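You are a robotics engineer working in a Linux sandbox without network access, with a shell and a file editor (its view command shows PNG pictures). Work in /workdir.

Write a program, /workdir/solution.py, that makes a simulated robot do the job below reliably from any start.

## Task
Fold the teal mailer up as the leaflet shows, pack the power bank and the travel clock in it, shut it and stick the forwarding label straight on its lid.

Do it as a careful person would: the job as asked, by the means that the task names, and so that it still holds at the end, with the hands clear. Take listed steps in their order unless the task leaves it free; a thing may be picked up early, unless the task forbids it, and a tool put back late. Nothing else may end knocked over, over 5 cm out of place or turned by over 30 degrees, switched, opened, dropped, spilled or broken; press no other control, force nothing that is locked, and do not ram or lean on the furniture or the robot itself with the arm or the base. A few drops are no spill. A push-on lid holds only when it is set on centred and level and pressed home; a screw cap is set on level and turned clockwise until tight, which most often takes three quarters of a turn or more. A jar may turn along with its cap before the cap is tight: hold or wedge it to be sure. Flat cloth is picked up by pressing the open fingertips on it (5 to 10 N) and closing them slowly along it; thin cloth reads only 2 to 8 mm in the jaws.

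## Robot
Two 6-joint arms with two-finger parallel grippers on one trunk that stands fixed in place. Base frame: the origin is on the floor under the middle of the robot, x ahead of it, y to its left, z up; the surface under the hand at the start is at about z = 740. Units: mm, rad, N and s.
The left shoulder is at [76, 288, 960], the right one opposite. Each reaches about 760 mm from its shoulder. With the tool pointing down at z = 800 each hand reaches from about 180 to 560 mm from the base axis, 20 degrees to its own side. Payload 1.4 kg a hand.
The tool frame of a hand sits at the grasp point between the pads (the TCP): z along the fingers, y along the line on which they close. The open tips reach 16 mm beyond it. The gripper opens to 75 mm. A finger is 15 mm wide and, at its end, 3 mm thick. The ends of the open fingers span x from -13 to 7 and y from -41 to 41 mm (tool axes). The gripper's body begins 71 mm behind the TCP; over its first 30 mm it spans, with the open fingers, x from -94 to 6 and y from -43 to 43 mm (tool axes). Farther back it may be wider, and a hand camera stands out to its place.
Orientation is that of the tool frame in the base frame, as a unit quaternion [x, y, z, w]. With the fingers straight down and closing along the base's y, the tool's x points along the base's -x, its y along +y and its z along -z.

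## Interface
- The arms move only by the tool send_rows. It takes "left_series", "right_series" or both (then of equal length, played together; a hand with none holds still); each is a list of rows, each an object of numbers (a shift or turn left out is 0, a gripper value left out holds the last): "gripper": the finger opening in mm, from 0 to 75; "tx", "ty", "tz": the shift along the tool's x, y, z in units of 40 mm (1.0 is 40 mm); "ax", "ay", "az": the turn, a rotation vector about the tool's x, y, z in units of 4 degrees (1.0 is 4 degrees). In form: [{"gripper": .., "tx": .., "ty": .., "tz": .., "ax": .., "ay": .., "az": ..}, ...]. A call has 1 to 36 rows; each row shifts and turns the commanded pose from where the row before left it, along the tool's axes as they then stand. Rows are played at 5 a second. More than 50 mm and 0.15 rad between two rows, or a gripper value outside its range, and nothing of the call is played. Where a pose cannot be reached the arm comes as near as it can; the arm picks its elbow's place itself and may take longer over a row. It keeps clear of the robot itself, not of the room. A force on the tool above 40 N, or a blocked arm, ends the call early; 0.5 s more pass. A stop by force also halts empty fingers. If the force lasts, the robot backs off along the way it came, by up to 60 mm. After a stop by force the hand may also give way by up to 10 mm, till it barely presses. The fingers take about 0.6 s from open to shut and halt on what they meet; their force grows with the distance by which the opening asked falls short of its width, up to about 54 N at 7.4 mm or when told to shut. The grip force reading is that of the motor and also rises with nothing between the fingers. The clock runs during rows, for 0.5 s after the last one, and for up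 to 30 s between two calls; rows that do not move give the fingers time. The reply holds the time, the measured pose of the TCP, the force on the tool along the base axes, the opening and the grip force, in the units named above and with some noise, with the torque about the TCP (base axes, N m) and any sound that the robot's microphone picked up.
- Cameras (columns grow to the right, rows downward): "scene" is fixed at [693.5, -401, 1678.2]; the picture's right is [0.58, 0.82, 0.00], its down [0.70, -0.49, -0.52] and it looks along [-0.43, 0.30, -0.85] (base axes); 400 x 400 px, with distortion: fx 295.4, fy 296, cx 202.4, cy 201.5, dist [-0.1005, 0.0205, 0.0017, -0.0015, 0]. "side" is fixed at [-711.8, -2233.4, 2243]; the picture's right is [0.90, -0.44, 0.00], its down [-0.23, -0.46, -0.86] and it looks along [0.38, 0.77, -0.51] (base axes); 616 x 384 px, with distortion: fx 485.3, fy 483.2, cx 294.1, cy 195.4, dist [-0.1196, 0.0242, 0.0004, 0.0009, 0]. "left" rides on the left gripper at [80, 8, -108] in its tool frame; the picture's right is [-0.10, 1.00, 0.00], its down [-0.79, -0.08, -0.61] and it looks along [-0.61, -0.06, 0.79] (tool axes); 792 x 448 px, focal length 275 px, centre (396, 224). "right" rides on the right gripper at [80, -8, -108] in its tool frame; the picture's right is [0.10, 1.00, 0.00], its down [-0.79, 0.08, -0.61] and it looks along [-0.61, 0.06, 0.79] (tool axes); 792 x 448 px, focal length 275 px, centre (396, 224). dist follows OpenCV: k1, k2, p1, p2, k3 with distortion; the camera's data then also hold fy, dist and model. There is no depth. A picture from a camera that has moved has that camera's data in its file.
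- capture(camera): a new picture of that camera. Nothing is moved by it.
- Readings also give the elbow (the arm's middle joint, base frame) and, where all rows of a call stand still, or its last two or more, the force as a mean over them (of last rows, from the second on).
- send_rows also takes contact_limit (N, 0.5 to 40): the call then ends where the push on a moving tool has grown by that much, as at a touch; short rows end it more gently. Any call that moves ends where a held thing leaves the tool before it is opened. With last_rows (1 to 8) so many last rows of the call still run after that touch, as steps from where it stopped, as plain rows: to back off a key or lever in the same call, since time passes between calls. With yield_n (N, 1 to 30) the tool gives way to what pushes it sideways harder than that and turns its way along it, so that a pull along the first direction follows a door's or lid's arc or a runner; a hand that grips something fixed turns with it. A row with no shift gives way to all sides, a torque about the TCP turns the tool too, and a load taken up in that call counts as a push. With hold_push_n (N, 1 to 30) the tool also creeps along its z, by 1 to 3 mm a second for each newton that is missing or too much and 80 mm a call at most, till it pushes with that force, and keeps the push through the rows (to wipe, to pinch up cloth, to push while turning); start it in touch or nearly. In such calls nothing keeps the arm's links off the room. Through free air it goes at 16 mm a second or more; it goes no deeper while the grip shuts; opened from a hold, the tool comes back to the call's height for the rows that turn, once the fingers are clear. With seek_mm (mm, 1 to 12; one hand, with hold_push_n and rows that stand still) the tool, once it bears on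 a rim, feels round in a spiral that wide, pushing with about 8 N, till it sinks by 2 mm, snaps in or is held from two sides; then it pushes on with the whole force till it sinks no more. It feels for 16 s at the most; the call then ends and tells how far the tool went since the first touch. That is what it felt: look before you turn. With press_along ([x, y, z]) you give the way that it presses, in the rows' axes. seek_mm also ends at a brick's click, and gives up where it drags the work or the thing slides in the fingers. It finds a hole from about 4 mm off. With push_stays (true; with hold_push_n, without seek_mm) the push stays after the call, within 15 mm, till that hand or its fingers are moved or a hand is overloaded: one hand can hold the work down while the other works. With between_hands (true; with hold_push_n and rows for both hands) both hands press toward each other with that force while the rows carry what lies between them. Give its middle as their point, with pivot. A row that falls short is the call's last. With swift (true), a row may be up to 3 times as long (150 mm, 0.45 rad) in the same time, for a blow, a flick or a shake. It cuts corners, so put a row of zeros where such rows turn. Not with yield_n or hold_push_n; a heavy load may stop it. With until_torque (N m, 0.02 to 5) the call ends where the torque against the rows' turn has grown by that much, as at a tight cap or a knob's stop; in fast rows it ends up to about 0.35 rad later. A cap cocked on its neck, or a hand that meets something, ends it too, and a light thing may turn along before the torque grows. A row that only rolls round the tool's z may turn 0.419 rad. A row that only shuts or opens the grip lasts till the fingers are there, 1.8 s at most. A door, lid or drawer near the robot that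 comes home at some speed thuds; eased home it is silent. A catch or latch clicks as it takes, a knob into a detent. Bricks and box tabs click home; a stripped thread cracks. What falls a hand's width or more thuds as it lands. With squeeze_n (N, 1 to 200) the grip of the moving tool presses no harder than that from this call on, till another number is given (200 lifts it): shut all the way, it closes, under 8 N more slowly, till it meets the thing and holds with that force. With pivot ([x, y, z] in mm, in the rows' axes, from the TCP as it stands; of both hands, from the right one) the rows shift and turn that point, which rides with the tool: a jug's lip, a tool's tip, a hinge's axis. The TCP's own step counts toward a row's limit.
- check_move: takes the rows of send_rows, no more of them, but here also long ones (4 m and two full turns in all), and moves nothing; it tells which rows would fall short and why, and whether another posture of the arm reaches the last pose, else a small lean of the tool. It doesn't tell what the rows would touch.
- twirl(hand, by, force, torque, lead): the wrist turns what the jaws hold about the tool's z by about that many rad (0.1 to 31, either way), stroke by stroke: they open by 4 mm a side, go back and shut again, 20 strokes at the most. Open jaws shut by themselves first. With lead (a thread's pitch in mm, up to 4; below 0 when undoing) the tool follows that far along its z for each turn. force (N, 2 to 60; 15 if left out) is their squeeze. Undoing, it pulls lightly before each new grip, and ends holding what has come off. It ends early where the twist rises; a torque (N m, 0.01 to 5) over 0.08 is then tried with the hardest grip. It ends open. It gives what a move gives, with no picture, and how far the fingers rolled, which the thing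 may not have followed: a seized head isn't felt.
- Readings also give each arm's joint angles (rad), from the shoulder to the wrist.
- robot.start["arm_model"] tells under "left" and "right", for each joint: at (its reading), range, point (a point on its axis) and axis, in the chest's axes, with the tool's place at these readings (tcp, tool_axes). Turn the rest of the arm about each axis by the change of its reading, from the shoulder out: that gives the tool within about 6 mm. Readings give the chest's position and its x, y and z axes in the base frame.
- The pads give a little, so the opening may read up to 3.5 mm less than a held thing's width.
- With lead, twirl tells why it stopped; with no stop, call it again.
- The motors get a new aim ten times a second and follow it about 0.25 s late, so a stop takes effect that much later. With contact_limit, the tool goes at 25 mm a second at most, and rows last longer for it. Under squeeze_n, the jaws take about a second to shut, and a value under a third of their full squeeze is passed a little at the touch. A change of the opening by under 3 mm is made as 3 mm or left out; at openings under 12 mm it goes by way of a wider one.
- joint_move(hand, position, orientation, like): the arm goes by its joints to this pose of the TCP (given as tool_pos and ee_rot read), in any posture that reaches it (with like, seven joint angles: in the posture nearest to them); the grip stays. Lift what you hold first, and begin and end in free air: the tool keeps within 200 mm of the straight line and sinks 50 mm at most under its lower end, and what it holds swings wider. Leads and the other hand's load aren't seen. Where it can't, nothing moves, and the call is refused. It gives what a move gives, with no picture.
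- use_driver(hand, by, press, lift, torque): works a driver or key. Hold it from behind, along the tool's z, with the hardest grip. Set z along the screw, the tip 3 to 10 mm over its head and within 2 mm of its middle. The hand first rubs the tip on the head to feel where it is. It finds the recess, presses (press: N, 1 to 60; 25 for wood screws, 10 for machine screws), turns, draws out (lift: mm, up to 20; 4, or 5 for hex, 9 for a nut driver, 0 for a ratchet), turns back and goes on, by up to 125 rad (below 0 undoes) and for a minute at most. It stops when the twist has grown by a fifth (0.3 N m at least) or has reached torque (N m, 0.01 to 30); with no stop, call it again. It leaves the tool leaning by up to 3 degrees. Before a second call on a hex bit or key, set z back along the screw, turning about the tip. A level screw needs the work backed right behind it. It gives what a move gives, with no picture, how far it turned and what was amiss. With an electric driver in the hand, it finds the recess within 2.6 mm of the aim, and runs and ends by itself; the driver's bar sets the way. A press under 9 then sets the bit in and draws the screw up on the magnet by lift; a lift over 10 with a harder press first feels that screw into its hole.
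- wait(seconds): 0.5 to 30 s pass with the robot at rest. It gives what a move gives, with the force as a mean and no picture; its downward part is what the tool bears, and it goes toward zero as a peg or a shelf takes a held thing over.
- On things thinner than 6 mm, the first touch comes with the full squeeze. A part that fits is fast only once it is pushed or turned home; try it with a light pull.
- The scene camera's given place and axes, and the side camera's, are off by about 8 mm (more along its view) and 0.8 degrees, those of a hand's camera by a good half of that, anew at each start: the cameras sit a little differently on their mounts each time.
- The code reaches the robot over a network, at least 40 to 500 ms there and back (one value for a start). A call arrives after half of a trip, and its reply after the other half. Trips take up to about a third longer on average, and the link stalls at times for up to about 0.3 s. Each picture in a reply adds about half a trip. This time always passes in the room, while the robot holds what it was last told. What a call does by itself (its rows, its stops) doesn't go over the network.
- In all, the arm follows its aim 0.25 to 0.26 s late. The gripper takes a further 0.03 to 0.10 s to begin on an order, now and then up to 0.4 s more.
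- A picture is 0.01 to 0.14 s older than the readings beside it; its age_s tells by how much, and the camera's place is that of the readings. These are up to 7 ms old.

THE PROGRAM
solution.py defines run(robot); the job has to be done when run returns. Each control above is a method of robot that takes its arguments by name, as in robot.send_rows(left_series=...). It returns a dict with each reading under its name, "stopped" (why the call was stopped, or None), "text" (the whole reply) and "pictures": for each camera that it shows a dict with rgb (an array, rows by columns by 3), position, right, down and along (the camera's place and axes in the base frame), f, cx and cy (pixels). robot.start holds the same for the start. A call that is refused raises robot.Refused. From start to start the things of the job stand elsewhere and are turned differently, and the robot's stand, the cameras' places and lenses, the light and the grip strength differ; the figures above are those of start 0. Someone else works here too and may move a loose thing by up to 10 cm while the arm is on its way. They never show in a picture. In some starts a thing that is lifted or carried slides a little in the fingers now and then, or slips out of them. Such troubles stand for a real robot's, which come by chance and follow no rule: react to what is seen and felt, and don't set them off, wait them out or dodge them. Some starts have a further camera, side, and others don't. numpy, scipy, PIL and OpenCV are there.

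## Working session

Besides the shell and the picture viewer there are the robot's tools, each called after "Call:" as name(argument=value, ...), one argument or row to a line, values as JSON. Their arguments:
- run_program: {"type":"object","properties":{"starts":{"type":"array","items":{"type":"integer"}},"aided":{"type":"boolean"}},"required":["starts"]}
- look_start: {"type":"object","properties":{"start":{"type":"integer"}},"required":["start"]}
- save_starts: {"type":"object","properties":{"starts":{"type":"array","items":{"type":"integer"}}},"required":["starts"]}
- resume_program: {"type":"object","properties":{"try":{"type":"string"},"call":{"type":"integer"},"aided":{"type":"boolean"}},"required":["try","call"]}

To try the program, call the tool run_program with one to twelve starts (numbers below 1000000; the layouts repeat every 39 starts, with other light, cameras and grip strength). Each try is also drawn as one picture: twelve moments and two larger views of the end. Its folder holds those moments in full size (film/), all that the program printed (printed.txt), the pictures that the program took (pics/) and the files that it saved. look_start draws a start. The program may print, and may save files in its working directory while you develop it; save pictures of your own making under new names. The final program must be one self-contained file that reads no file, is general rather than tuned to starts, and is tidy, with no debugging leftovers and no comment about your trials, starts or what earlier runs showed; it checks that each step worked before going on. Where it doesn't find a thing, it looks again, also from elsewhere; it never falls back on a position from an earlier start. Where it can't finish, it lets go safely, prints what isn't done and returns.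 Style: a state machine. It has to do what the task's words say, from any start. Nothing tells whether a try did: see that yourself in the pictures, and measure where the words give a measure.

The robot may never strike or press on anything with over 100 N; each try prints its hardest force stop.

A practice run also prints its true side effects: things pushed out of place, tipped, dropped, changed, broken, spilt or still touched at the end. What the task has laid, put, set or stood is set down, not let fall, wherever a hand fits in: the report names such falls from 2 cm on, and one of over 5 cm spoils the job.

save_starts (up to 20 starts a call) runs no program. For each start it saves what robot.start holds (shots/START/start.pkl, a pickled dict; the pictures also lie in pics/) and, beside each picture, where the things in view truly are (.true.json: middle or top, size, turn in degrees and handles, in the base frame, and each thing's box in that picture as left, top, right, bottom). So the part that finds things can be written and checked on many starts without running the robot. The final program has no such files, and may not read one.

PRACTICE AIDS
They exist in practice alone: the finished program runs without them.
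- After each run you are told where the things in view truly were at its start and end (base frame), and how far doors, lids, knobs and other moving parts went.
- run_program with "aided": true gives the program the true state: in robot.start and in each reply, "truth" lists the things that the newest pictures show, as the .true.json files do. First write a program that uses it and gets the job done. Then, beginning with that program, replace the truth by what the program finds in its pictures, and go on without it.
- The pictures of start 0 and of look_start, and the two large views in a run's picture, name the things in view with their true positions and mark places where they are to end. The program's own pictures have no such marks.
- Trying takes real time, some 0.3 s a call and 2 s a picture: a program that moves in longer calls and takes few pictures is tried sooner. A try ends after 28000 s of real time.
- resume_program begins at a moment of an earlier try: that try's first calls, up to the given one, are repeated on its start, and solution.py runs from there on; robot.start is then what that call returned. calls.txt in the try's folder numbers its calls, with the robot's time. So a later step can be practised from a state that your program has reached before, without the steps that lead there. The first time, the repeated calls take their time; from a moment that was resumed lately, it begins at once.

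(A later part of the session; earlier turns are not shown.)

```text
truly, parts that move: teal mailer right inner wall turns from 90 (shut) to 0 (open) degrees: 0 at the start, 0 to 110.8 on the way, 97.4 at the end; teal mailer right wall top turns from 90 (shut) to 0 (open) degrees: -0 at the start, -0.1 to 98.5 on the way, 81.9 at the end; teal mailer right outer wall turns from 90 (shut) to 0 (open) degrees: -0 at the start, -0 to 90.4 on the way, 89.6 at the end; teal mailer right front ear turns from 90 (shut) to 0 (open) degrees: -0 at the start, -51 to 164.2 on the way, 89.5 at the end; teal mailer left front ear turns from 90 (shut) to 0 (open) degrees: -0 at the start, -51 to 165.6 on the way, 89.5 at the end; teal mailer right back ear turns from 90 (shut) to 0 (open) degrees: -0 at the start, -27.1 to 151.8 on the way, 89.5 at the end; teal mailer front wall turns from 90 (shut) to 0 (open) degrees: 0 at the start, 0 to 154.3 on the way, 89.3 at the end; teal mailer left outer wall turns from 90 (shut) to 0 (open) degrees: -0 at the start, -0 to 90.4 on the way, 89.6 at the end

start 68: the program ran to its end; ended at 2096 s after 857 calls; force stops 0; side effects: none; picture: runs/125_start68/film.png
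truly, at the start (base frame, mm): teal mailer middle [335.0, -11.0, 741.0], turned -104.0 degrees; power bank middle [291.0, -408.0, 748.0], turned -74.0 degrees; teal mailer inside top [339.0, -12.0, 743.0], turned -104.0 degrees; travel clock middle [512.0, -321.0, 749.0], turned 93.0 degrees; forwarding label middle [510.0, 161.0, 815.0], turned -101.0 degrees; teal mailer right inner wall middle [290.0, -195.0, 741.0], turned to 0.0 degrees (shut 90.0, open 0.0); teal mailer right wall top middle [298.0, -162.0, 741.0], turned to -0.0 degrees (shut 90.0, open 0.0); teal mailer front wall middle [250.0, 10.0, 741.0], turned to 0.0 degrees (shut 90.0, open 0.0); teal mailer left front ear middle [277.0, 116.0, 741.0], turned to -0.0 degrees (shut 90.0, open 0.0); teal mailer right outer wall middle [306.0, -128.0, 741.0], turned to -0.0 degrees (shut 90.0, open 0.0); teal mailer left outer wall middle [364.0, 105.0, 741.0], turned to -0.0 degrees (shut 90.0, open 0.0); teal mailer right back ear middle [393.0, -139.0, 741.0], turned to -0.0 degrees (shut 90.0, open 0.0); teal mailer left wall top middle [372.0, 139.0, 741.0], turned to -0.0 degrees (shut 90.0, open 0.0); teal mailer right front ear middle [225.0, -97.0, 741.0], turned to -0.0 degrees (shut 90.0, open 0.0); teal mailer left inner wall middle [380.0, 172.0, 741.0], turned to 0.0 degrees (shut 90.0, open 0.0); teal mailer back wall middle [421.0, -32.0, 741.0], turned to -0.0 degrees (shut 90.0, open 0.0)
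truly, at the end (base frame, mm): teal mailer middle [439.0, 4.0, 741.0], turned -132.0 degrees; power bank middle [464.0, 25.0, 751.0], turned -132.0 degrees; travel clock middle [422.0, -24.0, 752.0], turned 49.0 degrees; forwarding label middle [423.0, -10.0, 804.0], turned -131.0 degrees; teal mailer right wall top middle [382.0, -60.0, 805.0], turned to 82.2 degrees (shut 90.0, open 0.0); teal mailer right back ear middle [405.0, -80.0, 771.0], turned to 89.5 degrees (shut 90.0, open 0.0); teal mailer right outer wall middle [380.0, -62.0, 773.0], turned to 89.6 degrees (shut 90.0, open 0.0); teal mailer right inner wall middle [385.0, -57.0, 774.0], turned to 97.1 degrees (shut 90.0, open 0.0); teal mailer right lid wing middle [389.0, -54.0, 779.0], turned to 91.8 degrees (shut 90.0, open 0.0); teal mailer right front ear middle [358.0, -38.0, 772.0], turned to 89.5 degrees (shut 90.0, open 0.0); teal mailer front wall middle [396.0, 42.0, 773.0], turned to 89.4 degrees (shut 90.0, open 0.0); teal mailer tuck flap middle [399.0, 40.0, 772.0], turned to 88.2 degrees (shut 90.0, open 0.0); teal mailer left front ear middle [472.0, 89.0, 772.0], turned to 89.5 degrees (shut 90.0, open 0.0); teal mailer left wall top middle [495.0, 68.0, 805.0], turned to 86.6 degrees (shut 90.0, open 0.0); label feeder middle [557.0, 152.0, 777.0], turned -101.0 degrees; teal mailer left outer wall middle [498.0, 70.0, 773.0], turned to 89.6 degrees (shut 90.0, open 0.0)
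truly, parts that move: teal mailer right inner wall turns from 90 (shut) to 0 (open) degrees: 0 at the start, 0 to 110.9 on the way, 97.1 at the end; teal mailer right wall top turns from 90 (shut) to 0 (open) degrees: -0 at the start, -0.2 to 99.6 on the way, 82.2 at the end; teal mailer front wall turns from 90 (shut) to 0 (open) degrees: 0 at the start, 0 to 155.7 on the way, 89.4 at the end; teal mailer left front ear turns from 90 (shut) to 0 (open) degrees: -0 at the start, -55.7 to 169.3 on the way, 89.5 at the end; teal mailer right outer wall turns from 90 (shut) to 0 (open) degrees: -0 at the start, -0 to 90.4 on the way, 89.6 at the end; teal mailer left outer wall turns from 90 (shut) to 0 (open) degrees: -0 at the start, -0.4 to 90.5 on the way, 89.6 at the end; teal mailer right back ear turns from 90 (shut) to 0 (open) degrees: -0 at the start, -26.8 to 156 on the way, 89.5 at the end; teal mailer left wall top turns from 90 (shut) to 0 (open) degrees: -0 at the start, -0.2 to 99.1 on the way, 86.6 at the end

start 63: the program ran to its end; ended at 1878 s after 928 calls; force stops 1, the hardest at 40 N; side effects: none; picture: runs/125_start63/film.png
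truly, at the start (base frame, mm): teal mailer middle [384.0, -31.0, 741.0], turned -106.0 degrees; power bank middle [515.0, -336.0, 748.0], turned -32.0 degrees; teal mailer inside top [388.0, -32.0, 743.0], turned -106.0 degrees; travel clock middle [399.0, -296.0, 749.0], turned 58.0 degrees; forwarding label middle [595.0, 299.0, 815.0], turned -96.0 degrees; teal mailer left front ear middle [332.0, 99.0, 741.0], turned to -0.0 degrees (shut 90.0, open 0.0); teal mailer front wall middle [300.0, -6.0, 741.0], turned to 0.0 degrees (shut 90.0, open 0.0); teal mailer left outer wall middle [418.0, 84.0, 741.0], turned to -0.0 degrees (shut 90.0, open 0.0); teal mailer left wall top middle [428.0, 118.0, 741.0], turned to -0.0 degrees (shut 90.0, open 0.0); teal mailer left inner wall middle [437.0, 151.0, 741.0], turned to 0.0 degrees (shut 90.0, open 0.0); teal mailer right front ear middle [270.0, -112.0, 741.0], turned to -0.0 degrees (shut 90.0, open 0.0); teal mailer right wall top middle [340.0, -179.0, 741.0], turned to -0.0 degrees (shut 90.0, open 0.0); teal mailer right inner wall middle [330.0, -212.0, 741.0], turned to 0.0 degrees (shut 90.0, open 0.0); teal mailer left back ear middle [498.0, 50.0, 741.0], turned to 0.0 degrees (shut 90.0, open 0.0); teal mailer right outer wall middle [350.0, -146.0, 741.0], turned to -0.0 degrees (shut 90.0, open 0.0); teal mailer back wall middle [468.0, -56.0, 741.0], turned to -0.0 degrees (shut 90.0, open 0.0)
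truly, at the end (base frame, mm): teal mailer middle [412.0, 6.0, 741.0], turned -134.0 degrees; power bank middle [441.0, 26.0, 751.0], turned -135.0 degrees; teal mailer inside top [415.0, 4.0, 743.0], turned -134.0 degrees; travel clock middle [408.0, -14.0, 752.0], turned 45.0 degrees; forwarding label middle [400.0, -1.0, 804.0], turned -134.0 degrees; teal mailer right wall top middle [353.0, -54.0, 805.0], turned to 85.1 degrees (shut 90.0, open 0.0); teal mailer right back ear middle [375.0, -76.0, 771.0], turned to 89.5 degrees (shut 90.0, open 0.0); teal mailer right outer wall middle [350.0, -57.0, 773.0], turned to 89.6 degrees (shut 90.0, open 0.0); teal mailer right inner wall middle [355.0, -52.0, 774.0], turned to 94.2 degrees (shut 90.0, open 0.0); teal mailer right lid wing middle [359.0, -50.0, 779.0], turned to 89.1 degrees (shut 90.0, open 0.0); teal mailer right front ear middle [330.0, -32.0, 772.0], turned to 89.5 degrees (shut 90.0, open 0.0); teal mailer front wall middle [372.0, 46.0, 773.0], turned to 89.4 degrees (shut 90.0, open 0.0); teal mailer tuck flap middle [374.0, 44.0, 772.0], turned to 88.1 degrees (shut 90.0, open 0.0); teal mailer left front ear middle [449.0, 89.0, 772.0], turned to 89.5 degrees (shut 90.0, open 0.0); teal mailer left wall top middle [472.0, 67.0, 805.0], turned to 86.9 degrees (shut 90.0, open 0.0); teal mailer left lid wing middle [467.0, 61.0, 779.0], turned to 89.7 degrees (shut 90.0, open 0.0)
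truly, parts that move: teal mailer left front ear turns from 90 (shut) to 0 (open) degrees: -0 at the start, -53.4 to 162.5 on the way, 89.5 at the end; teal mailer front wall turns from 90 (shut) to 0 (open) degrees: 0 at the start, 0 to 155 on the way, 89.4 at the end; teal mailer left outer wall turns from 90 (shut) to 0 (open) degrees: -0 at the start, -0 to 90.4 on the way, 89.6 at the end; teal mailer left wall top turns from 90 (shut) to 0 (open) degrees: -0 at the start, -0.1 to 98.9 on the way, 86.9 at the end; teal mailer left inner wall turns from 90 (shut) to 0 (open) degrees: 0 at the start, 0 to 111.6 on the way, 92.5 at the end; teal mailer right front ear turns from 90 (shut) to 0 (open) degrees: -0 at the start, -53.5 to 172 on the way, 89.5 at the end; teal mailer right wall top turns from 90 (shut) to 0 (open) degrees: -0 at the start, -0 to 99.5 on the way, 85.1 at the end; teal mailer right inner wall turns from 90 (shut) to 0 (open) degrees: 0 at the start, -0.1 to 111.6 on the way, 94.2 at the end

start 45: the program ran to its end; ended at 1615 s after 759 calls; force stops 0; side effects: none; picture: runs/125_start45/film.png
truly, at the start (base frame, mm): teal mailer middle [368.0, -40.0, 741.0], turned -69.0 degrees; power bank middle [574.0, -422.0, 748.0], turned 136.0 degrees; teal mailer inside top [372.0, -38.0, 743.0], turned -69.0 degrees; travel clock middle [410.0, -395.0, 749.0], turned -167.0 degrees; forwarding label middle [415.0, 307.0, 815.0], turned -52.0 degrees; teal mailer left front ear middle [248.0, 31.0, 741.0], turned to -0.0 degrees (shut 90.0, open 0.0); teal mailer left outer wall middle [325.0, 72.0, 741.0], turned to -0.0 degrees (shut 90.0, open 0.0); teal mailer left wall top middle [312.0, 105.0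, 741.0], turned to -0.0 degrees (shut 90.0, open 0.0); teal mailer left inner wall middle [300.0, 137.0, 741.0], turned to 0.0 degrees (shut 90.0, open 0.0); teal mailer front wall middle [287.0, -71.0, 741.0], turned to 0.0 degrees (shut 90.0, open 0.0); teal mailer left back ear middle [409.0, 94.0, 741.0], turned to 0.0 degrees (shut 90.0, open 0.0); teal mailer right front ear middle [328.0, -174.0, 741.0], turned to -0.0 degrees (shut 90.0, open 0.0); teal mailer back wall middle [451.0, -8.0, 741.0], turned to -0.0 degrees (shut 90.0, open 0.0); teal mailer right inner wall middle [437.0, -216.0, 741.0], turned to 0.0 degrees (shut 90.0, open 0.0); teal mailer right wall top middle [425.0, -184.0, 741.0], turned to -0.0 degrees (shut 90.0, open 0.0); teal mailer right outer wall middle [412.0, -151.0, 741.0], turned to -0.0 degrees (shut 90.0, open 0.0)
truly, at the end (base frame, mm): teal mailer middle [447.0, 9.0, 741.0], turned -130.0 degrees; power bank middle [472.0, 28.0, 751.0], turned 49.0 degrees; teal mailer inside top [450.0, 6.0, 743.0], turned -130.0 degrees; travel clock middle [431.0, -21.0, 752.0], turned -130.0 degrees; forwarding label middle [438.0, 0.0, 804.0], turned -131.0 degrees; label feeder middle [450.0, 333.0, 777.0], turned -53.0 degrees; teal mailer right wall top middle [393.0, -56.0, 805.0], turned to 82.0 degrees (shut 90.0, open 0.0); teal mailer right outer wall middle [391.0, -59.0, 773.0], turned to 89.6 degrees (shut 90.0, open 0.0); teal mailer right back ear middle [416.0, -76.0, 771.0], turned to 89.5 degrees (shut 90.0, open 0.0); teal mailer right inner wall middle [395.0, -53.0, 774.0], turned to 97.3 degrees (shut 90.0, open 0.0); teal mailer right lid wing middle [399.0, -51.0, 779.0], turned to 89.7 degrees (shut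 90.0, open 0.0); teal mailer right front ear middle [368.0, -36.0, 772.0], turned to 89.5 degrees (shut 90.0, open 0.0); teal mailer front wall middle [404.0, 46.0, 773.0], turned to 89.4 degrees (shut 90.0, open 0.0); teal mailer tuck flap middle [406.0, 44.0, 772.0], turned to 88.2 degrees (shut 90.0, open 0.0); teal mailer left front ear middle [478.0, 95.0, 772.0], turned to 89.5 degrees (shut 90.0, open 0.0); teal mailer left wall top middle [502.0, 74.0, 805.0], turned to 82.2 degrees (shut 90.0, open 0.0)
truly, parts that move: teal mailer left front ear turns from 90 (shut) to 0 (open) degrees: -0 at the start, -51.6 to 169.3 on the way, 89.5 at the end; teal mailer left outer wall turns from 90 (shut) to 0 (open) degrees: -0 at the start, -0 to 90.4 on the way, 89.6 at the end; teal mailer left wall top turns from 90 (shut) to 0 (open) degrees: -0 at the start, -0.1 to 98 on the way, 82.2 at the end; teal mailer left inner wall turns from 90 (shut) to 0 (open) degrees: 0 at the start, 0 to 111.2 on the way, 97.1 at the end; teal mailer front wall turns from 90 (shut) to 0 (open) degrees: 0 at the start, 0 to 154.5 on the way, 89.4 at the end; teal mailer left back ear turns from 90 (shut) to 0 (open) degrees: 0 at the start, -28.2 to 152.7 on the way, 89.5 at the end; teal mailer right front ear turns from 90 (shut) to 0 (open) degrees: -0 at the start, -51.7 to 171.4 on the way, 89.5 at the end; teal mailer back wall turns from 90 (shut) to 0 (open) degrees: -0 at the start, -3.7 to 148.3 on the way, 91 at the end

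start 66: the program ran to its end; ended at 1711 s after 832 calls; force stops 0; side effects: none; picture: runs/125_start66/film.png
truly, at the start (base frame, mm): teal mailer middle [419.0, 38.0, 741.0], turned -66.0 degrees; power bank middle [486.0, -333.0, 748.0], turned -20.0 degrees; teal mailer inside top [422.0, 40.0, 743.0], turned -66.0 degrees; travel clock middle [607.0, -186.0, 749.0], turned -49.0 degrees; forwarding label middle [633.0, 386.0, 815.0], turned -85.0 degrees; teal mailer right front ear middle [384.0, -97.0, 741.0], turned to -0.0 degrees (shut 90.0, open 0.0); teal mailer front wall middle [338.0, 3.0, 741.0], turned to 0.0 degrees (shut 90.0, open 0.0); teal mailer right outer wall middle [467.0, -71.0, 741.0], turned to -0.0 degrees (shut 90.0, open 0.0); teal mailer right wall top middle [482.0, -103.0, 741.0], turned to -0.0 degrees (shut 90.0, open 0.0); teal mailer right inner wall middle [495.0, -135.0, 741.0], turned to 0.0 degrees (shut 90.0, open 0.0); teal mailer left front ear middle [295.0, 104.0, 741.0], turned to -0.0 degrees (shut 90.0, open 0.0); teal mailer left wall top middle [356.0, 180.0, 741.0], turned to -0.0 degrees (shut 90.0, open 0.0); teal mailer left inner wall middle [342.0, 211.0, 741.0], turned to 0.0 degrees (shut 90.0, open 0.0); teal mailer left outer wall middle [370.0, 148.0, 741.0], turned to -0.0 degrees (shut 90.0, open 0.0); teal mailer right back ear middle [542.0, -27.0, 741.0], turned to -0.0 degrees (shut 90.0, open 0.0); teal mailer left back ear middle [453.0, 174.0, 741.0], turned to 0.0 degrees (shut 90.0, open 0.0)
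truly, at the end (base frame, mm): teal mailer middle [428.0, 33.0, 741.0], turned -126.0 degrees; power bank middle [455.0, 55.0, 751.0], turned -127.0 degrees; teal mailer inside top [431.0, 30.0, 743.0], turned -126.0 degrees; travel clock middle [418.0, 2.0, 752.0], turned -126.0 degrees; forwarding label middle [417.0, 23.0, 804.0], turned -128.0 degrees; teal mailer right wall top middle [377.0, -36.0, 805.0], turned to 88.9 degrees (shut 90.0, open 0.0); teal mailer right outer wall middle [376.0, -39.0, 773.0], turned to 89.6 degrees (shut 90.0, open 0.0); teal mailer right back ear middle [403.0, -55.0, 771.0], turned to 89.5 degrees (shut 90.0, open 0.0); teal mailer right inner wall middle [380.0, -33.0, 774.0], turned to 90.5 degrees (shut 90.0, open 0.0); teal mailer right lid wing middle [383.0, -31.0, 779.0], turned to 89.1 degrees (shut 90.0, open 0.0); teal mailer right front ear middle [352.0, -18.0, 772.0], turned to 89.5 degrees (shut 90.0, open 0.0); teal mailer front wall middle [382.0, 66.0, 773.0], turned to 89.3 degrees (shut 90.0, open 0.0); teal mailer left front ear middle [452.0, 120.0, 772.0], turned to 89.5 degrees (shut 90.0, open 0.0); teal mailer tuck flap middle [384.0, 64.0, 772.0], turned to 88.2 degrees (shut 90.0, open 0.0); teal mailer left wall top middle [478.0, 101.0, 805.0], turned to 86.5 degrees (shut 90.0, open 0.0); teal mailer left lid wing middle [473.0, 94.0, 779.0], turned to 91.5 degrees (shut 90.0, open 0.0)
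truly, parts that move: teal mailer right front ear turns from 90 (shut) to 0 (open) degrees: -0 at the start, -48.4 to 172 on the way, 89.5 at the end; teal mailer front wall turns from 90 (shut) to 0 (open) degrees: 0 at the start, 0 to 153.6 on the way, 89.3 at the end; teal mailer right outer wall turns from 90 (shut) to 0 (open) degrees: -0 at the start, -0 to 90.4 on the way, 89.6 at the end; teal mailer right wall top turns from 90 (shut) to 0 (open) degrees: -0 at the start, -0.1 to 99.5 on the way, 88.9 at the end; teal mailer right inner wall turns from 90 (shut) to 0 (open) degrees: 0 at the start, 0 to 111.5 on the way, 90.5 at the end; teal mailer left front ear turns from 90 (shut) to 0 (open) degrees: -0 at the start, -48.3 to 172 on the way, 89.5 at the end; teal mailer left wall top turns from 90 (shut) to 0 (open) degrees: -0 at the start, -0.2 to 99.1 on the way, 86.5 at the end; teal mailer left inner wall turns from 90 (shut) to 0 (open) degrees: 0 at the start, -0.1 to 111.7 on the way, 92.9 at the end

start 67: the program ran to its end; ended at 2124 s after 826 calls; force stops 0; side effects: parcel label is still touched; picture: runs/125_start67/film.png
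truly, at the start (base frame, mm): teal mailer middle [448.0, -4.0, 741.0], turned -83.0 degrees; power bank middle [649.0, -199.0, 748.0], turned -128.0 degrees; teal mailer inside top [452.0, -3.0, 743.0], turned -83.0 degrees; travel clock middle [608.0, -341.0, 749.0], turned 82.0 degrees; forwarding label middle [481.0, 314.0, 815.0], turned -80.0 degrees; teal mailer left front ear middle [349.0, 95.0, 741.0], turned to -0.0 degrees (shut 90.0, open 0.0); teal mailer right front ear middle [375.0, -123.0, 741.0], turned to -0.0 degrees (shut 90.0, open 0.0); teal mailer left outer wall middle [434.0, 115.0, 741.0], turned to -0.0 degrees (shut 90.0, open 0.0); teal mailer left wall top middle [430.0, 150.0, 741.0], turned to -0.0 degrees (shut 90.0, open 0.0); teal mailer right inner wall middle [470.0, -191.0, 741.0], turned to 0.0 degrees (shut 90.0, open 0.0); teal mailer right wall top middle [466.0, -157.0, 741.0], turned to -0.0 degrees (shut 90.0, open 0.0); teal mailer front wall middle [361.0, -14.0, 741.0], turned to 0.0 degrees (shut 90.0, open 0.0); teal mailer left inner wall middle [426.0, 184.0, 741.0], turned to 0.0 degrees (shut 90.0, open 0.0); teal mailer right outer wall middle [462.0, -123.0, 741.0], turned to -0.0 degrees (shut 90.0, open 0.0); teal mailer left back ear middle [521.0, 116.0, 741.0], turned to 0.0 degrees (shut 90.0, open 0.0); teal mailer right back ear middle [547.0, -103.0, 741.0], turned to -0.0 degrees (shut 90.0, open 0.0)
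truly, at the end (base frame, mm): teal mailer middle [396.0, -122.0, 741.0], turned -99.0 degrees; power bank middle [410.0, -88.0, 751.0], turned -102.0 degrees; teal mailer inside top [400.0, -123.0, 743.0], turned -99.0 degrees; travel clock middle [408.0, -158.0, 752.0], turned 81.0 degrees; forwarding label middle [178.0, 334.0, 927.0], turned 4.0 degrees; teal mailer right lid wing middle [395.0, -201.0, 843.0], turned to 87.8 degrees (shut 90.0, open 0.0); teal mailer tuck flap middle [376.0, -119.0, 895.0], turned to 77.6 degrees (shut 90.0, open 0.0); teal mailer right wall top middle [383.0, -206.0, 805.0], turned to 82.6 degrees (shut 90.0, open 0.0); teal mailer lid middle [427.0, -127.0, 853.0], turned to 27.7 degrees (shut 90.0, open 0.0); teal mailer right front ear middle [352.0, -202.0, 772.0], turned to 89.5 degrees (shut 90.0, open 0.0); teal mailer right outer wall middle [383.0, -210.0, 773.0], turned to 89.6 degrees (shut 90.0, open 0.0); teal mailer right inner wall middle [384.0, -203.0, 774.0], turned to 96.7 degrees (shut 90.0, open 0.0); teal mailer right back ear middle [414.0, -211.0, 772.0], turned to 89.5 degrees (shut 90.0, open 0.0); teal mailer front wall middle [340.0, -114.0, 773.0], turned to 89.5 degrees (shut 90.0, open 0.0); teal mailer left lid wing middle [418.0, -48.0, 843.0], turned to 90.0 degrees (shut 90.0, open 0.0); teal mailer back wall middle [452.0, -131.0, 773.0], turned to 89.7 degrees (shut 90.0, open 0.0)
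truly, parts that move: teal mailer left front ear turns from 90 (shut) to 0 (open) degrees: -0 at the start, -49.3 to 169.8 on the way, 89.5 at the end; teal mailer right front ear turns from 90 (shut) to 0 (open) degrees: -0 at the start, -49.3 to 168.2 on the way, 89.5 at the end; teal mailer left outer wall turns from 90 (shut) to 0 (open) degrees: -0 at the start, -0.6 to 90.4 on the way, 89.6 at the end; teal mailer left wall top turns from 90 (shut) to 0 (open) degrees: -0 at the start, -0.2 to 99.3 on the way, 83.8 at the end; teal mailer right inner wall turns from 90 (shut) to 0 (open) degrees: 0 at the start, -0.1 to 111.1 on the way, 96.7 at the end; teal mailer right wall top turns from 90 (shut) to 0 (open) degrees: -0 at the start, -0 to 98.5 on the way, 82.6 at the end; teal mailer front wall turns from 90 (shut) to 0 (open) degrees: 0 at the start, 0 to 153.8 on the way, 89.5 at the end; teal mailer left inner wall turns from 90 (shut) to 0 (open) degrees: 0 at the start, 0 to 110.7 on the way, 95.5 at the end

start 70: the program ran to its end; ended at 1517 s after 739 calls; force stops 0; side effects: none; picture: runs/125_start70/film.png
truly, at the start (base frame, mm): teal mailer middle [352.0, -17.0, 741.0], turned -76.0 degrees; power bank middle [556.0, -159.0, 748.0], turned -26.0 degrees; teal mailer inside top [355.0, -16.0, 743.0], turned -76.0 degrees; travel clock middle [563.0, -282.0, 749.0], turned -51.0 degrees; forwarding label middle [521.0, 319.0, 815.0], turned -84.0 degrees; teal mailer left outer wall middle [323.0, 99.0, 741.0], turned to -0.0 degrees (shut 90.0, open 0.0); teal mailer left wall top middle [314.0, 133.0, 741.0], turned to -0.0 degrees (shut 90.0, open 0.0); teal mailer left inner wall middle [306.0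, 166.0, 741.0], turned to 0.0 degrees (shut 90.0, open 0.0); teal mailer left front ear middle [241.0, 69.0, 741.0], turned to -0.0 degrees (shut 90.0, open 0.0); teal mailer left back ear middle [409.0, 111.0, 741.0], turned to 0.0 degrees (shut 90.0, open 0.0); teal mailer right inner wall middle [397.0, -201.0, 741.0], turned to 0.0 degrees (shut 90.0, open 0.0); teal mailer right wall top middle [389.0, -167.0, 741.0], turned to -0.0 degrees (shut 90.0, open 0.0); teal mailer right front ear middle [294.0, -145.0, 741.0], turned to -0.0 degrees (shut 90.0, open 0.0); teal mailer right outer wall middle [381.0, -134.0, 741.0], turned to -0.0 degrees (shut 90.0, open 0.0); teal mailer front wall middle [267.0, -38.0, 741.0], turned to 0.0 degrees (shut 90.0, open 0.0); teal mailer back wall middle [437.0, 4.0, 741.0], turned to -0.0 degrees (shut 90.0, open 0.0)
truly, at the end (base frame, mm): teal mailer middle [434.0, 1.0, 741.0], turned -131.0 degrees; travel clock middle [421.0, -30.0, 752.0], turned -132.0 degrees; forwarding label middle [422.0, -7.0, 804.0], turned -132.0 degrees; teal mailer right wall top middle [378.0, -63.0, 805.0], turned to 83.4 degrees (shut 90.0, open 0.0); teal mailer right back ear middle [401.0, -83.0, 771.0], turned to 89.5 degrees (shut 90.0, open 0.0); teal mailer right outer wall middle [376.0, -65.0, 773.0], turned to 89.6 degrees (shut 90.0, open 0.0); teal mailer right inner wall middle [381.0, -60.0, 774.0], turned to 95.9 degrees (shut 90.0, open 0.0); teal mailer right lid wing middle [385.0, -57.0, 779.0], turned to 91.9 degrees (shut 90.0, open 0.0); label feeder middle [566.0, 324.0, 777.0], turned -84.0 degrees; teal mailer front wall middle [392.0, 39.0, 773.0], turned to 89.4 degrees (shut 90.0, open 0.0); teal mailer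 tuck flap middle [394.0, 37.0, 772.0], turned to 88.1 degrees (shut 90.0, open 0.0); teal mailer left front ear middle [467.0, 86.0, 772.0], turned to 89.5 degrees (shut 90.0, open 0.0); teal mailer left wall top middle [491.0, 65.0, 805.0], turned to 81.0 degrees (shut 90.0, open 0.0); teal mailer left lid wing middle [486.0, 58.0, 779.0], turned to 90.6 degrees (shut 90.0, open 0.0); teal mailer left outer wall middle [493.0, 68.0, 773.0], turned to 89.6 degrees (shut 90.0, open 0.0); teal mailer left inner wall middle [488.0, 62.0, 775.0], turned to 98.3 degrees (shut 90.0, open 0.0)
truly, parts that move: teal mailer left outer wall turns from 90 (shut) to 0 (open) degrees: -0 at the start, -0.2 to 90.4 on the way, 89.6 at the end; teal mailer left wall top turns from 90 (shut) to 0 (open) degrees: -0 at the start, -0.1 to 88.6 on the way, 81 at the end; teal mailer left inner wall turns from 90 (shut) to 0 (open) degrees: 0 at the start, 0 to 111.2 on the way, 98.3 at the end; teal mailer left front ear turns from 90 (shut) to 0 (open) degrees: -0 at the start, -51.7 to 168.5 on the way, 89.5 at the end; teal mailer left back ear turns from 90 (shut) to 0 (open) degrees: 0 at the start, -29.5 to 152.1 on the way, 89.5 at the end; teal mailer right inner wall turns from 90 (shut) to 0 (open) degrees: 0 at the start, 0 to 110.8 on the way, 95.9 at the end; teal mailer right wall top turns from 90 (shut) to 0 (open) degrees: -0 at the start, -0.2 to 99.6 on the way, 83.4 at the end; teal mailer right front ear turns from 90 (shut) to 0 (open) degrees: -0 at the start, -51.8 to 169.3 on the way, 89.5 at the end

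start 73: the program ran to its end; ended at 1725 s after 709 calls; force stops 0; side effects: none; picture: runs/125_start73/film.png
truly, at the start (base frame, mm): teal mailer middle [417.0, -26.0, 741.0], turned -120.0 degrees; power bank middle [588.0, -297.0, 748.0], turned -177.0 degrees; teal mailer inside top [420.0, -28.0, 743.0], turned -120.0 degrees; travel clock middle [507.0, -442.0, 749.0], turned -10.0 degrees; forwarding label middle [557.0, 295.0, 815.0], turned -127.0 degrees; teal mailer front wall middle [341.0, 18.0, 741.0], turned to 0.0 degrees (shut 90.0, open 0.0); teal mailer left front ear middle [396.0, 112.0, 741.0], turned to -0.0 degrees (shut 90.0, open 0.0); teal mailer right front ear middle [287.0, -78.0, 741.0], turned to -0.0 degrees (shut 90.0, open 0.0); teal mailer left outer wall middle [477.0, 78.0, 741.0], turned to -0.0 degrees (shut 90.0, open 0.0); teal mailer right outer wall middle [357.0, -130.0, 741.0], turned to -0.0 degrees (shut 90.0, open 0.0); teal mailer left wall top middle [494.0, 108.0, 741.0], turned to -0.0 degrees (shut 90.0, open 0.0); teal mailer right wall top middle [340.0, -160.0, 741.0], turned to -0.0 degrees (shut 90.0, open 0.0); teal mailer left inner wall middle [511.0, 138.0, 741.0], turned to 0.0 degrees (shut 90.0, open 0.0); teal mailer right inner wall middle [323.0, -190.0, 741.0], turned to 0.0 degrees (shut 90.0, open 0.0); teal mailer back wall middle [493.0, -70.0, 741.0], turned to -0.0 degrees (shut 90.0, open 0.0); teal mailer left back ear middle [547.0, 26.0, 741.0], turned to 0.0 degrees (shut 90.0, open 0.0)
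truly, at the end (base frame, mm): teal mailer middle [432.0, 12.0, 741.0], turned -132.0 degrees; power bank middle [459.0, 32.0, 751.0], turned -135.0 degrees; teal mailer inside top [435.0, 9.0, 743.0], turned -132.0 degrees; travel clock middle [410.0, -12.0, 752.0], turned 50.0 degrees; forwarding label middle [421.0, 4.0, 804.0], turned -131.0 degrees; teal mailer right wall top middle [375.0, -52.0, 805.0], turned to 82.9 degrees (shut 90.0, open 0.0); teal mailer right back ear middle [399.0, -72.0, 771.0], turned to 89.5 degrees (shut 90.0, open 0.0); teal mailer right outer wall middle [373.0, -54.0, 773.0], turned to 89.6 degrees (shut 90.0, open 0.0); teal mailer right inner wall middle [378.0, -49.0, 774.0], turned to 96.4 degrees (shut 90.0, open 0.0); teal mailer right lid wing middle [382.0, -47.0, 779.0], turned to 89.1 degrees (shut 90.0, open 0.0); teal mailer front wall middle [389.0, 50.0, 773.0], turned to 89.5 degrees (shut 90.0, open 0.0); teal mailer tuck flap middle [392.0, 48.0, 772.0], turned to 88.1 degrees (shut 90.0, open 0.0); teal mailer left front ear middle [465.0, 97.0, 772.0], turned to 89.5 degrees (shut 90.0, open 0.0); teal mailer left wall top middle [489.0, 76.0, 805.0], turned to 83.7 degrees (shut 90.0, open 0.0); teal mailer left lid wing middle [484.0, 69.0, 779.0], turned to 91.4 degrees (shut 90.0, open 0.0); teal mailer left inner wall middle [486.0, 73.0, 774.0], turned to 95.7 degrees (shut 90.0, open 0.0)
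truly, parts that move: teal mailer front wall turns from 90 (shut) to 0 (open) degrees: 0 at the start, 0 to 155.1 on the way, 89.5 at the end; teal mailer left front ear turns from 90 (shut) to 0 (open) degrees: -0 at the start, -53.6 to 167.7 on the way, 89.5 at the end; teal mailer right front ear turns from 90 (shut) to 0 (open) degrees: -0 at the start, -53.6 to 165 on the way, 89.5 at the end; teal mailer left outer wall turns from 90 (shut) to 0 (open) degrees: -0 at the start, -0.6 to 90.4 on the way, 89.6 at the end; teal mailer right outer wall turns from 90 (shut) to 0 (open) degrees: -0 at the start, -0.2 to 90.4 on the way, 89.6 at the end; teal mailer left wall top turns from 90 (shut) to 0 (open) degrees: -0 at the start, -0.2 to 99.3 on the way, 83.7 at the end; teal mailer right wall top turns from 90 (shut) to 0 (open) degrees: -0 at the start, -0.1 to 98.8 on the way, 82.9 at the end; teal mailer left inner wall turns from 90 (shut) to 0 (open) degrees: 0 at the start, 0 to 111.1 on the way, 95.7 at the end

start 74: the program ran to its end; ended at 1945 s after 804 calls; force stops 0; side effects: none; picture: runs/125_start74/film.png
truly, at the start (base frame, mm): teal mailer middle [391.0, -80.0, 741.0], turned 40.0 degrees; power bank middle [301.0, -326.0, 748.0], turned 49.0 degrees; teal mailer inside top [389.0, -77.0, 743.0], turned 40.0 degrees; travel clock middle [493.0, -264.0, 749.0], turned -136.0 degrees; forwarding label middle [494.0, 319.0, 815.0], turned -63.0 degrees; teal mailer right lid wing middle [354.0, 118.0, 741.0], turned to 0.0 degrees (shut 90.0, open 0.0); teal mailer lid middle [278.0, 53.0, 741.0], turned to 0.0 degrees (shut 90.0, open 0.0); teal mailer back wall middle [334.0, -13.0, 741.0], turned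 to -0.0 degrees (shut 90.0, open 0.0); teal mailer tuck flap middle [225.0, 115.0, 741.0], turned to 0.0 degrees (shut 90.0, open 0.0); teal mailer right back ear middle [419.0, 57.0, 741.0], turned to 0.0 degrees (shut 90.0, open 0.0); teal mailer left front ear middle [364.0, -217.0, 741.0], turned to -0.0 degrees (shut 90.0, open 0.0); teal mailer left wall top middle [274.0, -181.0, 741.0], turned to 0.0 degrees (shut 90.0, open 0.0); teal mailer left outer wall middle [300.0, -158.0, 741.0], turned to -0.0 degrees (shut 90.0, open 0.0); teal mailer left lid wing middle [202.0, -12.0, 741.0], turned to 0.0 degrees (shut 90.0, open 0.0); teal mailer left inner wall middle [247.0, -203.0, 741.0], turned to 0.0 degrees (shut 90.0, open 0.0); teal mailer left back ear middle [251.0, -86.0, 741.0], turned to 0.0 degrees (shut 90.0, open 0.0)
truly, at the end (base frame, mm): teal mailer middle [431.0, 11.0, 741.0], turned -132.0 degrees; power bank middle [457.0, 25.0, 751.0], turned 46.0 degrees; teal mailer inside top [434.0, 8.0, 743.0], turned -132.0 degrees; travel clock middle [417.0, -21.0, 752.0], turned -133.0 degrees; forwarding label middle [417.0, 1.0, 804.0], turned -132.0 degrees; teal mailer right wall top middle [374.0, -53.0, 805.0], turned to 82.7 degrees (shut 90.0, open 0.0); label feeder middle [532.0, 339.0, 777.0], turned -63.0 degrees; teal mailer right back ear middle [397.0, -73.0, 771.0], turned to 89.5 degrees (shut 90.0, open 0.0); teal mailer right outer wall middle [371.0, -55.0, 773.0], turned to 89.6 degrees (shut 90.0, open 0.0); teal mailer right inner wall middle [376.0, -50.0, 774.0], turned to 96.6 degrees (shut 90.0, open 0.0); teal mailer right lid wing middle [380.0, -48.0, 779.0], turned to 89.1 degrees (shut 90.0, open 0.0); teal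 mailer right front ear middle [350.0, -31.0, 772.0], turned to 89.5 degrees (shut 90.0, open 0.0); teal mailer front wall middle [389.0, 49.0, 773.0], turned to 89.4 degrees (shut 90.0, open 0.0); teal mailer tuck flap middle [391.0, 47.0, 772.0], turned to 88.1 degrees (shut 90.0, open 0.0); teal mailer left front ear middle [464.0, 95.0, 772.0], turned to 89.5 degrees (shut 90.0, open 0.0); teal mailer left wall top middle [488.0, 74.0, 805.0], turned to 83.3 degrees (shut 90.0, open 0.0)
truly, parts that move: teal mailer right lid wing turns from 90 (shut) to 0 (open) degrees: 0 at the start, 0 to 167.4 on the way, 89.1 at the end; teal mailer lid turns from 90 (shut) to 0 (open) degrees: 0 at the start, -28.9 to 91.5 on the way, 91.4 at the end; teal mailer back wall turns from 90 (shut) to 0 (open) degrees: -0 at the start, -3.5 to 148.6 on the way, 91 at the end; teal mailer tuck flap turns from 90 (shut) to 0 (open) degrees: 0 at the start, 0 to 122.1 on the way, 88.1 at the end; teal mailer right back ear turns from 90 (shut) to 0 (open) degrees: 0 at the start, -28.3 to 153.8 on the way, 89.5 at the end; teal mailer left front ear turns from 90 (shut) to 0 (open) degrees: -0 at the start, -51 to 172 on the way, 89.5 at the end; teal mailer left wall top turns from 90 (shut) to 0 (open) degrees: 0 at the start, -0.2 to 98.9 on the way, 83.3 at the end; teal mailer left outer wall turns from 90 (shut) to 0 (open) degrees: -0 at the start, -0 to 90.4 on the way, 89.6 at the end

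start 75: the program ran to its end; ended at 1668 s after 768 calls; force stops 0; side effects: none; picture: runs/125_start75/film.png
truly, at the start (base frame, mm): teal mailer middle [438.0, 11.0, 741.0], turned -87.0 degrees; power bank middle [653.0, -282.0, 748.0], turned 103.0 degrees; teal mailer inside top [442.0, 11.0, 743.0], turned -87.0 degrees; travel clock middle [426.0, -262.0, 749.0], turned 89.0 degrees; forwarding label middle [403.0, 357.0, 815.0], turned -72.0 degrees; teal mailer left front ear middle [346.0, 117.0, 741.0], turned to -0.0 degrees (shut 90.0, open 0.0); teal mailer front wall middle [350.0, 7.0, 741.0], turned to 0.0 degrees (shut 90.0, open 0.0); teal mailer left outer wall middle [432.0, 131.0, 741.0], turned to -0.0 degrees (shut 90.0, open 0.0); teal mailer left wall top middle [430.0, 166.0, 741.0], turned to 0.0 degrees (shut 90.0, open 0.0); teal mailer left inner wall middle [429.0, 200.0, 741.0], turned to 0.0 degrees (shut 90.0, open 0.0); teal mailer left back ear middle [519.0, 125.0, 741.0], turned to 0.0 degrees (shut 90.0, open 0.0); teal mailer right front ear middle [356.0, -103.0, 741.0], turned to -0.0 degrees (shut 90.0, open 0.0); teal mailer back wall middle [526.0, 15.0, 741.0], turned to -0.0 degrees (shut 90.0, open 0.0); label feeder middle [448.0, 372.0, 777.0], turned -72.0 degrees; teal mailer right outer wall middle [443.0, -109.0, 741.0], turned to -0.0 degrees (shut 90.0, open 0.0); teal mailer right wall top middle [445.0, -144.0, 741.0], turned to 0.0 degrees (shut 90.0, open 0.0)
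truly, at the end (base frame, mm): teal mailer middle [422.0, -1.0, 741.0], turned -128.0 degrees; power bank middle [448.0, 21.0, 751.0], turned 50.0 degrees; teal mailer inside top [425.0, -3.0, 743.0], turned -128.0 degrees; travel clock middle [406.0, -28.0, 752.0], turned 52.0 degrees; forwarding label middle [409.0, -11.0, 804.0], turned -129.0 degrees; label feeder middle [448.0, 371.0, 777.0], turned -72.0 degrees; teal mailer right wall top middle [369.0, -68.0, 805.0], turned to 82.3 degrees (shut 90.0, open 0.0); teal mailer right back ear middle [394.0, -87.0, 771.0], turned to 89.5 degrees (shut 90.0, open 0.0); teal mailer right outer wall middle [367.0, -70.0, 773.0], turned to 89.6 degrees (shut 90.0, open 0.0); teal mailer right inner wall middle [372.0, -65.0, 774.0], turned to 97.0 degrees (shut 90.0, open 0.0); teal mailer right lid wing middle [375.0, -62.0, 779.0], turned to 89.1 degrees (shut 90.0, open 0.0); teal mailer right front ear middle [345.0, -48.0, 772.0], turned to 89.5 degrees (shut 90.0, open 0.0); teal mailer left front ear middle [450.0, 86.0, 772.0], turned to 89.5 degrees (shut 90.0, open 0.0); teal mailer front wall middle [378.0, 34.0, 773.0], turned to 89.4 degrees (shut 90.0, open 0.0); teal mailer lid middle [423.0, -1.0, 802.0], turned to 91.4 degrees (shut 90.0, open 0.0); teal mailer tuck flap middle [380.0, 32.0, 772.0], turned to 88.2 degrees (shut 90.0, open 0.0)
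truly, parts that move: teal mailer left front ear turns from 90 (shut) to 0 (open) degrees: -0 at the start, -46.5 to 169.2 on the way, 89.5 at the end; teal mailer front wall turns from 90 (shut) to 0 (open) degrees: 0 at the start, 0 to 153.1 on the way, 89.4 at the end; teal mailer left outer wall turns from 90 (shut) to 0 (open) degrees: -0 at the start, -0.2 to 90.4 on the way, 89.6 at the end; teal mailer left wall top turns from 90 (shut) to 0 (open) degrees: 0 at the start, -0.2 to 97.6 on the way, 83 at the end; teal mailer left inner wall turns from 90 (shut) to 0 (open) degrees: 0 at the start, 0 to 111.5 on the way, 96.3 at the end; teal mailer left back ear turns from 90 (shut) to 0 (open) degrees: 0 at the start, -27.5 to 155.8 on the way, 89.5 at the end; teal mailer right front ear turns from 90 (shut) to 0 (open) degrees: -0 at the start, -46.6 to 165.7 on the way, 89.5 at the end; teal mailer back wall turns from 90 (shut) to 0 (open) degrees: -0 at the start, -5 to 147.5 on the way, 91 at the end
```

```bash
cd /workdir; for r in runs/125_start*; do echo $r; grep -E "XX|!!" $r/dev.txt | grep -v "heard: click" | sed -E 's/ \(the readings.*measured one//' | cut -c1-170; cat $r/printed.txt | head -3; done; sed -n '/== PEEL_LABEL/,$p' runs/125_start76/dev.txt | cut -c1-170 | head -50
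```

```text
runs/125_start45
   !! 654 stopped in row 3 (right hand): the held thing left the tool; the commanded pose is now the measured one
   !! 656 stopped in row 3 (right hand): the held thing left the tool; the commanded pose is now the measured one
   !! 658 stopped in row 3 (right hand): the held thing left the tool; the commanded pose is now the measured one
   !! 661 stopped in row 4 (right hand): the held thing left the tool; the commanded pose is now the measured one
runs/125_start61
24 XX no camera can get a view survey:2445 view:2091
runs/125_start63
   !! 159 stopped in row 2 (right hand): the arm was blocked; the commanded pose is now the measured one
159 XX a move ended early: stopped in row 2 (right hand): the arm was blocked; the commanded pose is now the measured one fold_back:2572 swing:2520 press:3099 press:2197 
   !! 203 stopped in row 2 (right hand): the arm was blocked; the commanded pose is now the measured one
203 XX a move ended early: stopped in row 2 (right hand): the arm was blocked; the commanded pose is now the measured one fold_back:2572 swing:2520 press:3099 press:2197 
   !! 248 stopped in row 3 (right hand): the arm was blocked; the commanded pose is now the measured one
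248 XX a move ended early: stopped in row 3 (right hand): the arm was blocked; the commanded pose is now the measured one fold_back:2572 swing:2520 press:3099 press:2197 
   !! 712 left hand out of reach, approached as far as the arm can: row 3 (row 3: the arm would meet the other arm; short by 14.0 mm and 0.122 rad)
713 XX a move fell short bend_tuck:2793 short:2376 measure:2367 inspect:2159 view:2093 travel:2059 play:1136
   !! 715 stopped in row 1 (right hand): the force on the tool passed its limit at 40 N (the readings are from after the stop); the commanded pose is now the me
715 XX a move ended early: stopped in row 1 (right hand): the force on the tool passed its limit at 40 N recover:2971 let_go:2952 back_off:2938 grip:1162 play:1128
runs/125_start66
   !! 74 stopped in row 12 (left hand): the held thing left the tool; the commanded pose is now the measured one
runs/125_start67
   !! 164 left hand out of reach, approached as far as the arm can: row 1 (row 1: the arm can't take that pose from this posture; short by 0.0 mm and 0.07 rad)
   !! 168 stopped in row 5 (right hand): the held thing left the tool; the commanded pose is now the measured one
   !! 728 stopped in row 4 (right hand): the held thing left the tool; the commanded pose is now the measured one
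   !! 730 stopped in row 4 (right hand): the held thing left the tool; the commanded pose is now the measured one
731 XX something holds the right hand back shut:2833 follow:3106 follow:2188
781 XX the mailer has moved lay_label:2908 take:3090 take:2230 approach:2212
793 XX the mailer does not look as it should recover:2976
801 XX the left hand has no room for its stroke lay_label:2895 choose:3085 choose:2202
809 XX the left hand has no room for its stroke lay_label:2895 choose:3085 choose:2202
817 XX the left hand has no room for its stroke lay_label:2895 choose:3085 choose:2202
825 XX the left hand has no room for its stroke lay_label:2895 choose:3085 choose:2202
runs/125_start68
297 XX no camera can get a view fold_ears:2599 poke:2578 approach:2210 look:2142 <genexpr>:2142 gaze:2099 view:2091
runs/125_start70
   !! 641 stopped in row 4 (right hand): the held thing left the tool; the commanded pose is now the measured one
runs/125_start73
   !! 170 right hand out of reach, approached as far as the arm can: row 1 (row 1: the arm can't take that pose from this posture; short by 0.0 mm and 0.052 rad
runs/125_start74
runs/125_start75
runs/125_start76
681 XX the left arm cannot reach that far lay_label:2906 arrive:2173 leg:3096 leg:2168 move:1158 along:1155 joint_path:1063
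691 XX the left hand has no room for its stroke lay_label:2895 choose:3085 choose:2202
699 XX the left hand has no room for its stroke lay_label:2895 choose:3085 choose:2202
707 XX the left hand has no room for its stroke lay_label:2895 choose:3085 choose:2202
715 XX the left hand has no room for its stroke lay_label:2895 choose:3085 choose:2202
723 XX the left hand has no room for its stroke lay_label:2895 choose:3085 choose:2202
731 XX the left hand has no room for its stroke lay_label:2895 choose:3085 choose:2202
runs/125_start78
   !! 678 stopped in row 4 (right hand): the held thing left the tool; the commanded pose is now the measured one
   !! 682 stopped in row 4 (right hand): the held thing left the tool; the commanded pose is now the measured one
727 XX the forwarding label was not found peel_label:2864 seek:2489
652 == PEEL_LABEL cpu 122 clock 1424
655   spot forwarding label NO [504.0, 278.0, 815.0] -104.0
658   spot forwarding label [512.2 253.9] 164 [504.0, 278.0, 815.0] -104.0
674 == LAY_LABEL cpu 124 clock 1480
674  stroke l slope=25 side=1 lean=0 along=-42 m=16
681   look r 196 0.53 NO
681   look r 172 0.68 NO
681   look r 23 0.91 [358.6  85.8 -44.6] d[-75.  67.  83.] f=88 b=89 lid=87?(92) tuck=90? wR=92? wL=89?
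681   label [-6.  -2.2] -1.3 true [  9.4  12.4 126. ] -6.0
681 XX the left arm cannot reach that far lay_label:2906 arrive:2173 leg:3096 leg:2168 move:1158 along:1155 joint_path:1063
682   spy at trouble [434.0, 19.0, 741.0] -128.0 0 b=91 f=89 lid=92 tuck=88 wL=89 [  9.4  12.4 126. ] -6.0
682 == RECOVER cpu 126 clock 1494
691   look r 355 0.02 NO
691   look r 306 0.11 NO
691   look r 206 0.84 [434.7   1.3  48.6] d[  1. -18. 177.] f=88 b=90 lid=92 tuck=90? wR=92? wL=70
691   look r 292 0.78 [435.8   1.7  50. ] d[  2. -17. 178.] f=88 b=90 lid=94 tuck=90? wR=92? wL=69
691 == LAY_LABEL cpu 128 clock 1520
691 XX the left hand has no room for its stroke lay_label:2895 choose:3085 choose:2202
692   spy at trouble [434.0, 19.0, 741.0] -128.0 0 b=91 f=89 lid=92 tuck=88 wR=92 [ -98.9 -399.6  185. ] -51.0
692 == RECOVER cpu 128 clock 1520
699   look r 214 0.86 [434.2   2.3  48.8] d[  0. -17. 177.] f=88 b=90 lid=87(92) tuck=90? wR=92? wL=66
699   look r 331 0.82 [435.7   1.6  49.7] d[  2. -17. 178.] f=88 b=90 lid=85(92) tuck=90 wR=92? wL=60
699 == LAY_LABEL cpu 129 clock 1537
699 XX the left hand has no room for its stroke lay_label:2895 choose:3085 choose:2202
700   spy at trouble [434.0, 19.0, 741.0] -128.0 0 b=91 f=89 lid=92 tuck=88 wR=92 [-100.3 -399.5  186. ] -51.0
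700 == RECOVER cpu 129 clock 1537
707   look r 214 0.88 [434.    1.4  48.8] d[ -0. -18. 177.] f=88 b=90 lid=86(92) tuck=90? wR=92? wL=67
707   look r 326 0.84 [435.6   1.7  49.6] d[  2. -17. 178.] f=88 b=90 lid=85(92) tuck=91 wR=92? wL=62
707 == LAY_LABEL cpu 130 clock 1553
707 XX the left hand has no room for its stroke lay_label:2895 choose:3085 choose:2202
708   spy at trouble [434.0, 19.0, 741.0] -128.0 0 b=91 f=89 lid=92 tuck=88 wR=92 [-100.3 -399.5  187. ] -50.0
708 == RECOVER cpu 130 clock 1553
715   look r 217 0.90 [433.5   2.2  48.9] d[ -1. -17. 177.] f=88 b=90 lid=87(92) tuck=91? wR=92? wL=67
715   look r 326 0.84 [435.5   1.9  49.7] d[  1. -17. 178.] f=88 b=90 lid=84(92) tuck=91 wR=92? wL=64
715 == LAY_LABEL cpu 131 clock 1568
715 XX the left hand has no room for its stroke lay_label:2895 choose:3085 choose:2202
716   spy at trouble [434.0, 19.0, 741.0] -128.0 0 b=91 f=89 lid=92 tuck=88 wR=92 [-100.3 -399.5  187. ] -50.0
716 == RECOVER cpu 131 clock 1568
723   look r 218 0.87 [433.5   1.7  48.9] d[ -1. -17. 177.] f=88 b=90 lid=86(92) tuck=91? wR=92? wL=67
723   look r 332 0.85 [435.6   1.4  49.7] d[  2. -18. 178.] f=88 b=90 lid=85(92) tuck=91 wR=92? wL=60
723 == LAY_LABEL cpu 131 clock 1584
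723 XX the left hand has no room for its stroke lay_label:2895 choose:3085 choose:2202
724   spy at trouble [434.0, 19.0, 741.0] -128.0 0 b=91 f=89 lid=92 tuck=88 wR=92 [-101.7 -399.3  188. ] -50.0
724 == RECOVER cpu 131 clock 1584
731   look r 219 0.89 [433.8   1.8  48.9] d[ -0. -17. 177.] f=88 b=91 lid=86(92) tuck=91? wR=92? wL=67
731   look r 335 0.85 [434.9   1.5  49.7] d[  1. -18. 178.] f=88 b=91 lid=85(92) tuck=91 wR=91? wL=60
731 == LAY_LABEL cpu 132 clock 1599
731 XX the left hand has no room for its stroke lay_label:2895 choose:3085 choose:2202
732   spy at trouble [434.0, 19.0, 741.0] -128.0 0 b=91 f=89 lid=92 tuck=88 wR=92 [-101.7 -399.3  188. ] -50.0
732 == RECOVER cpu 132 clock 1599
```

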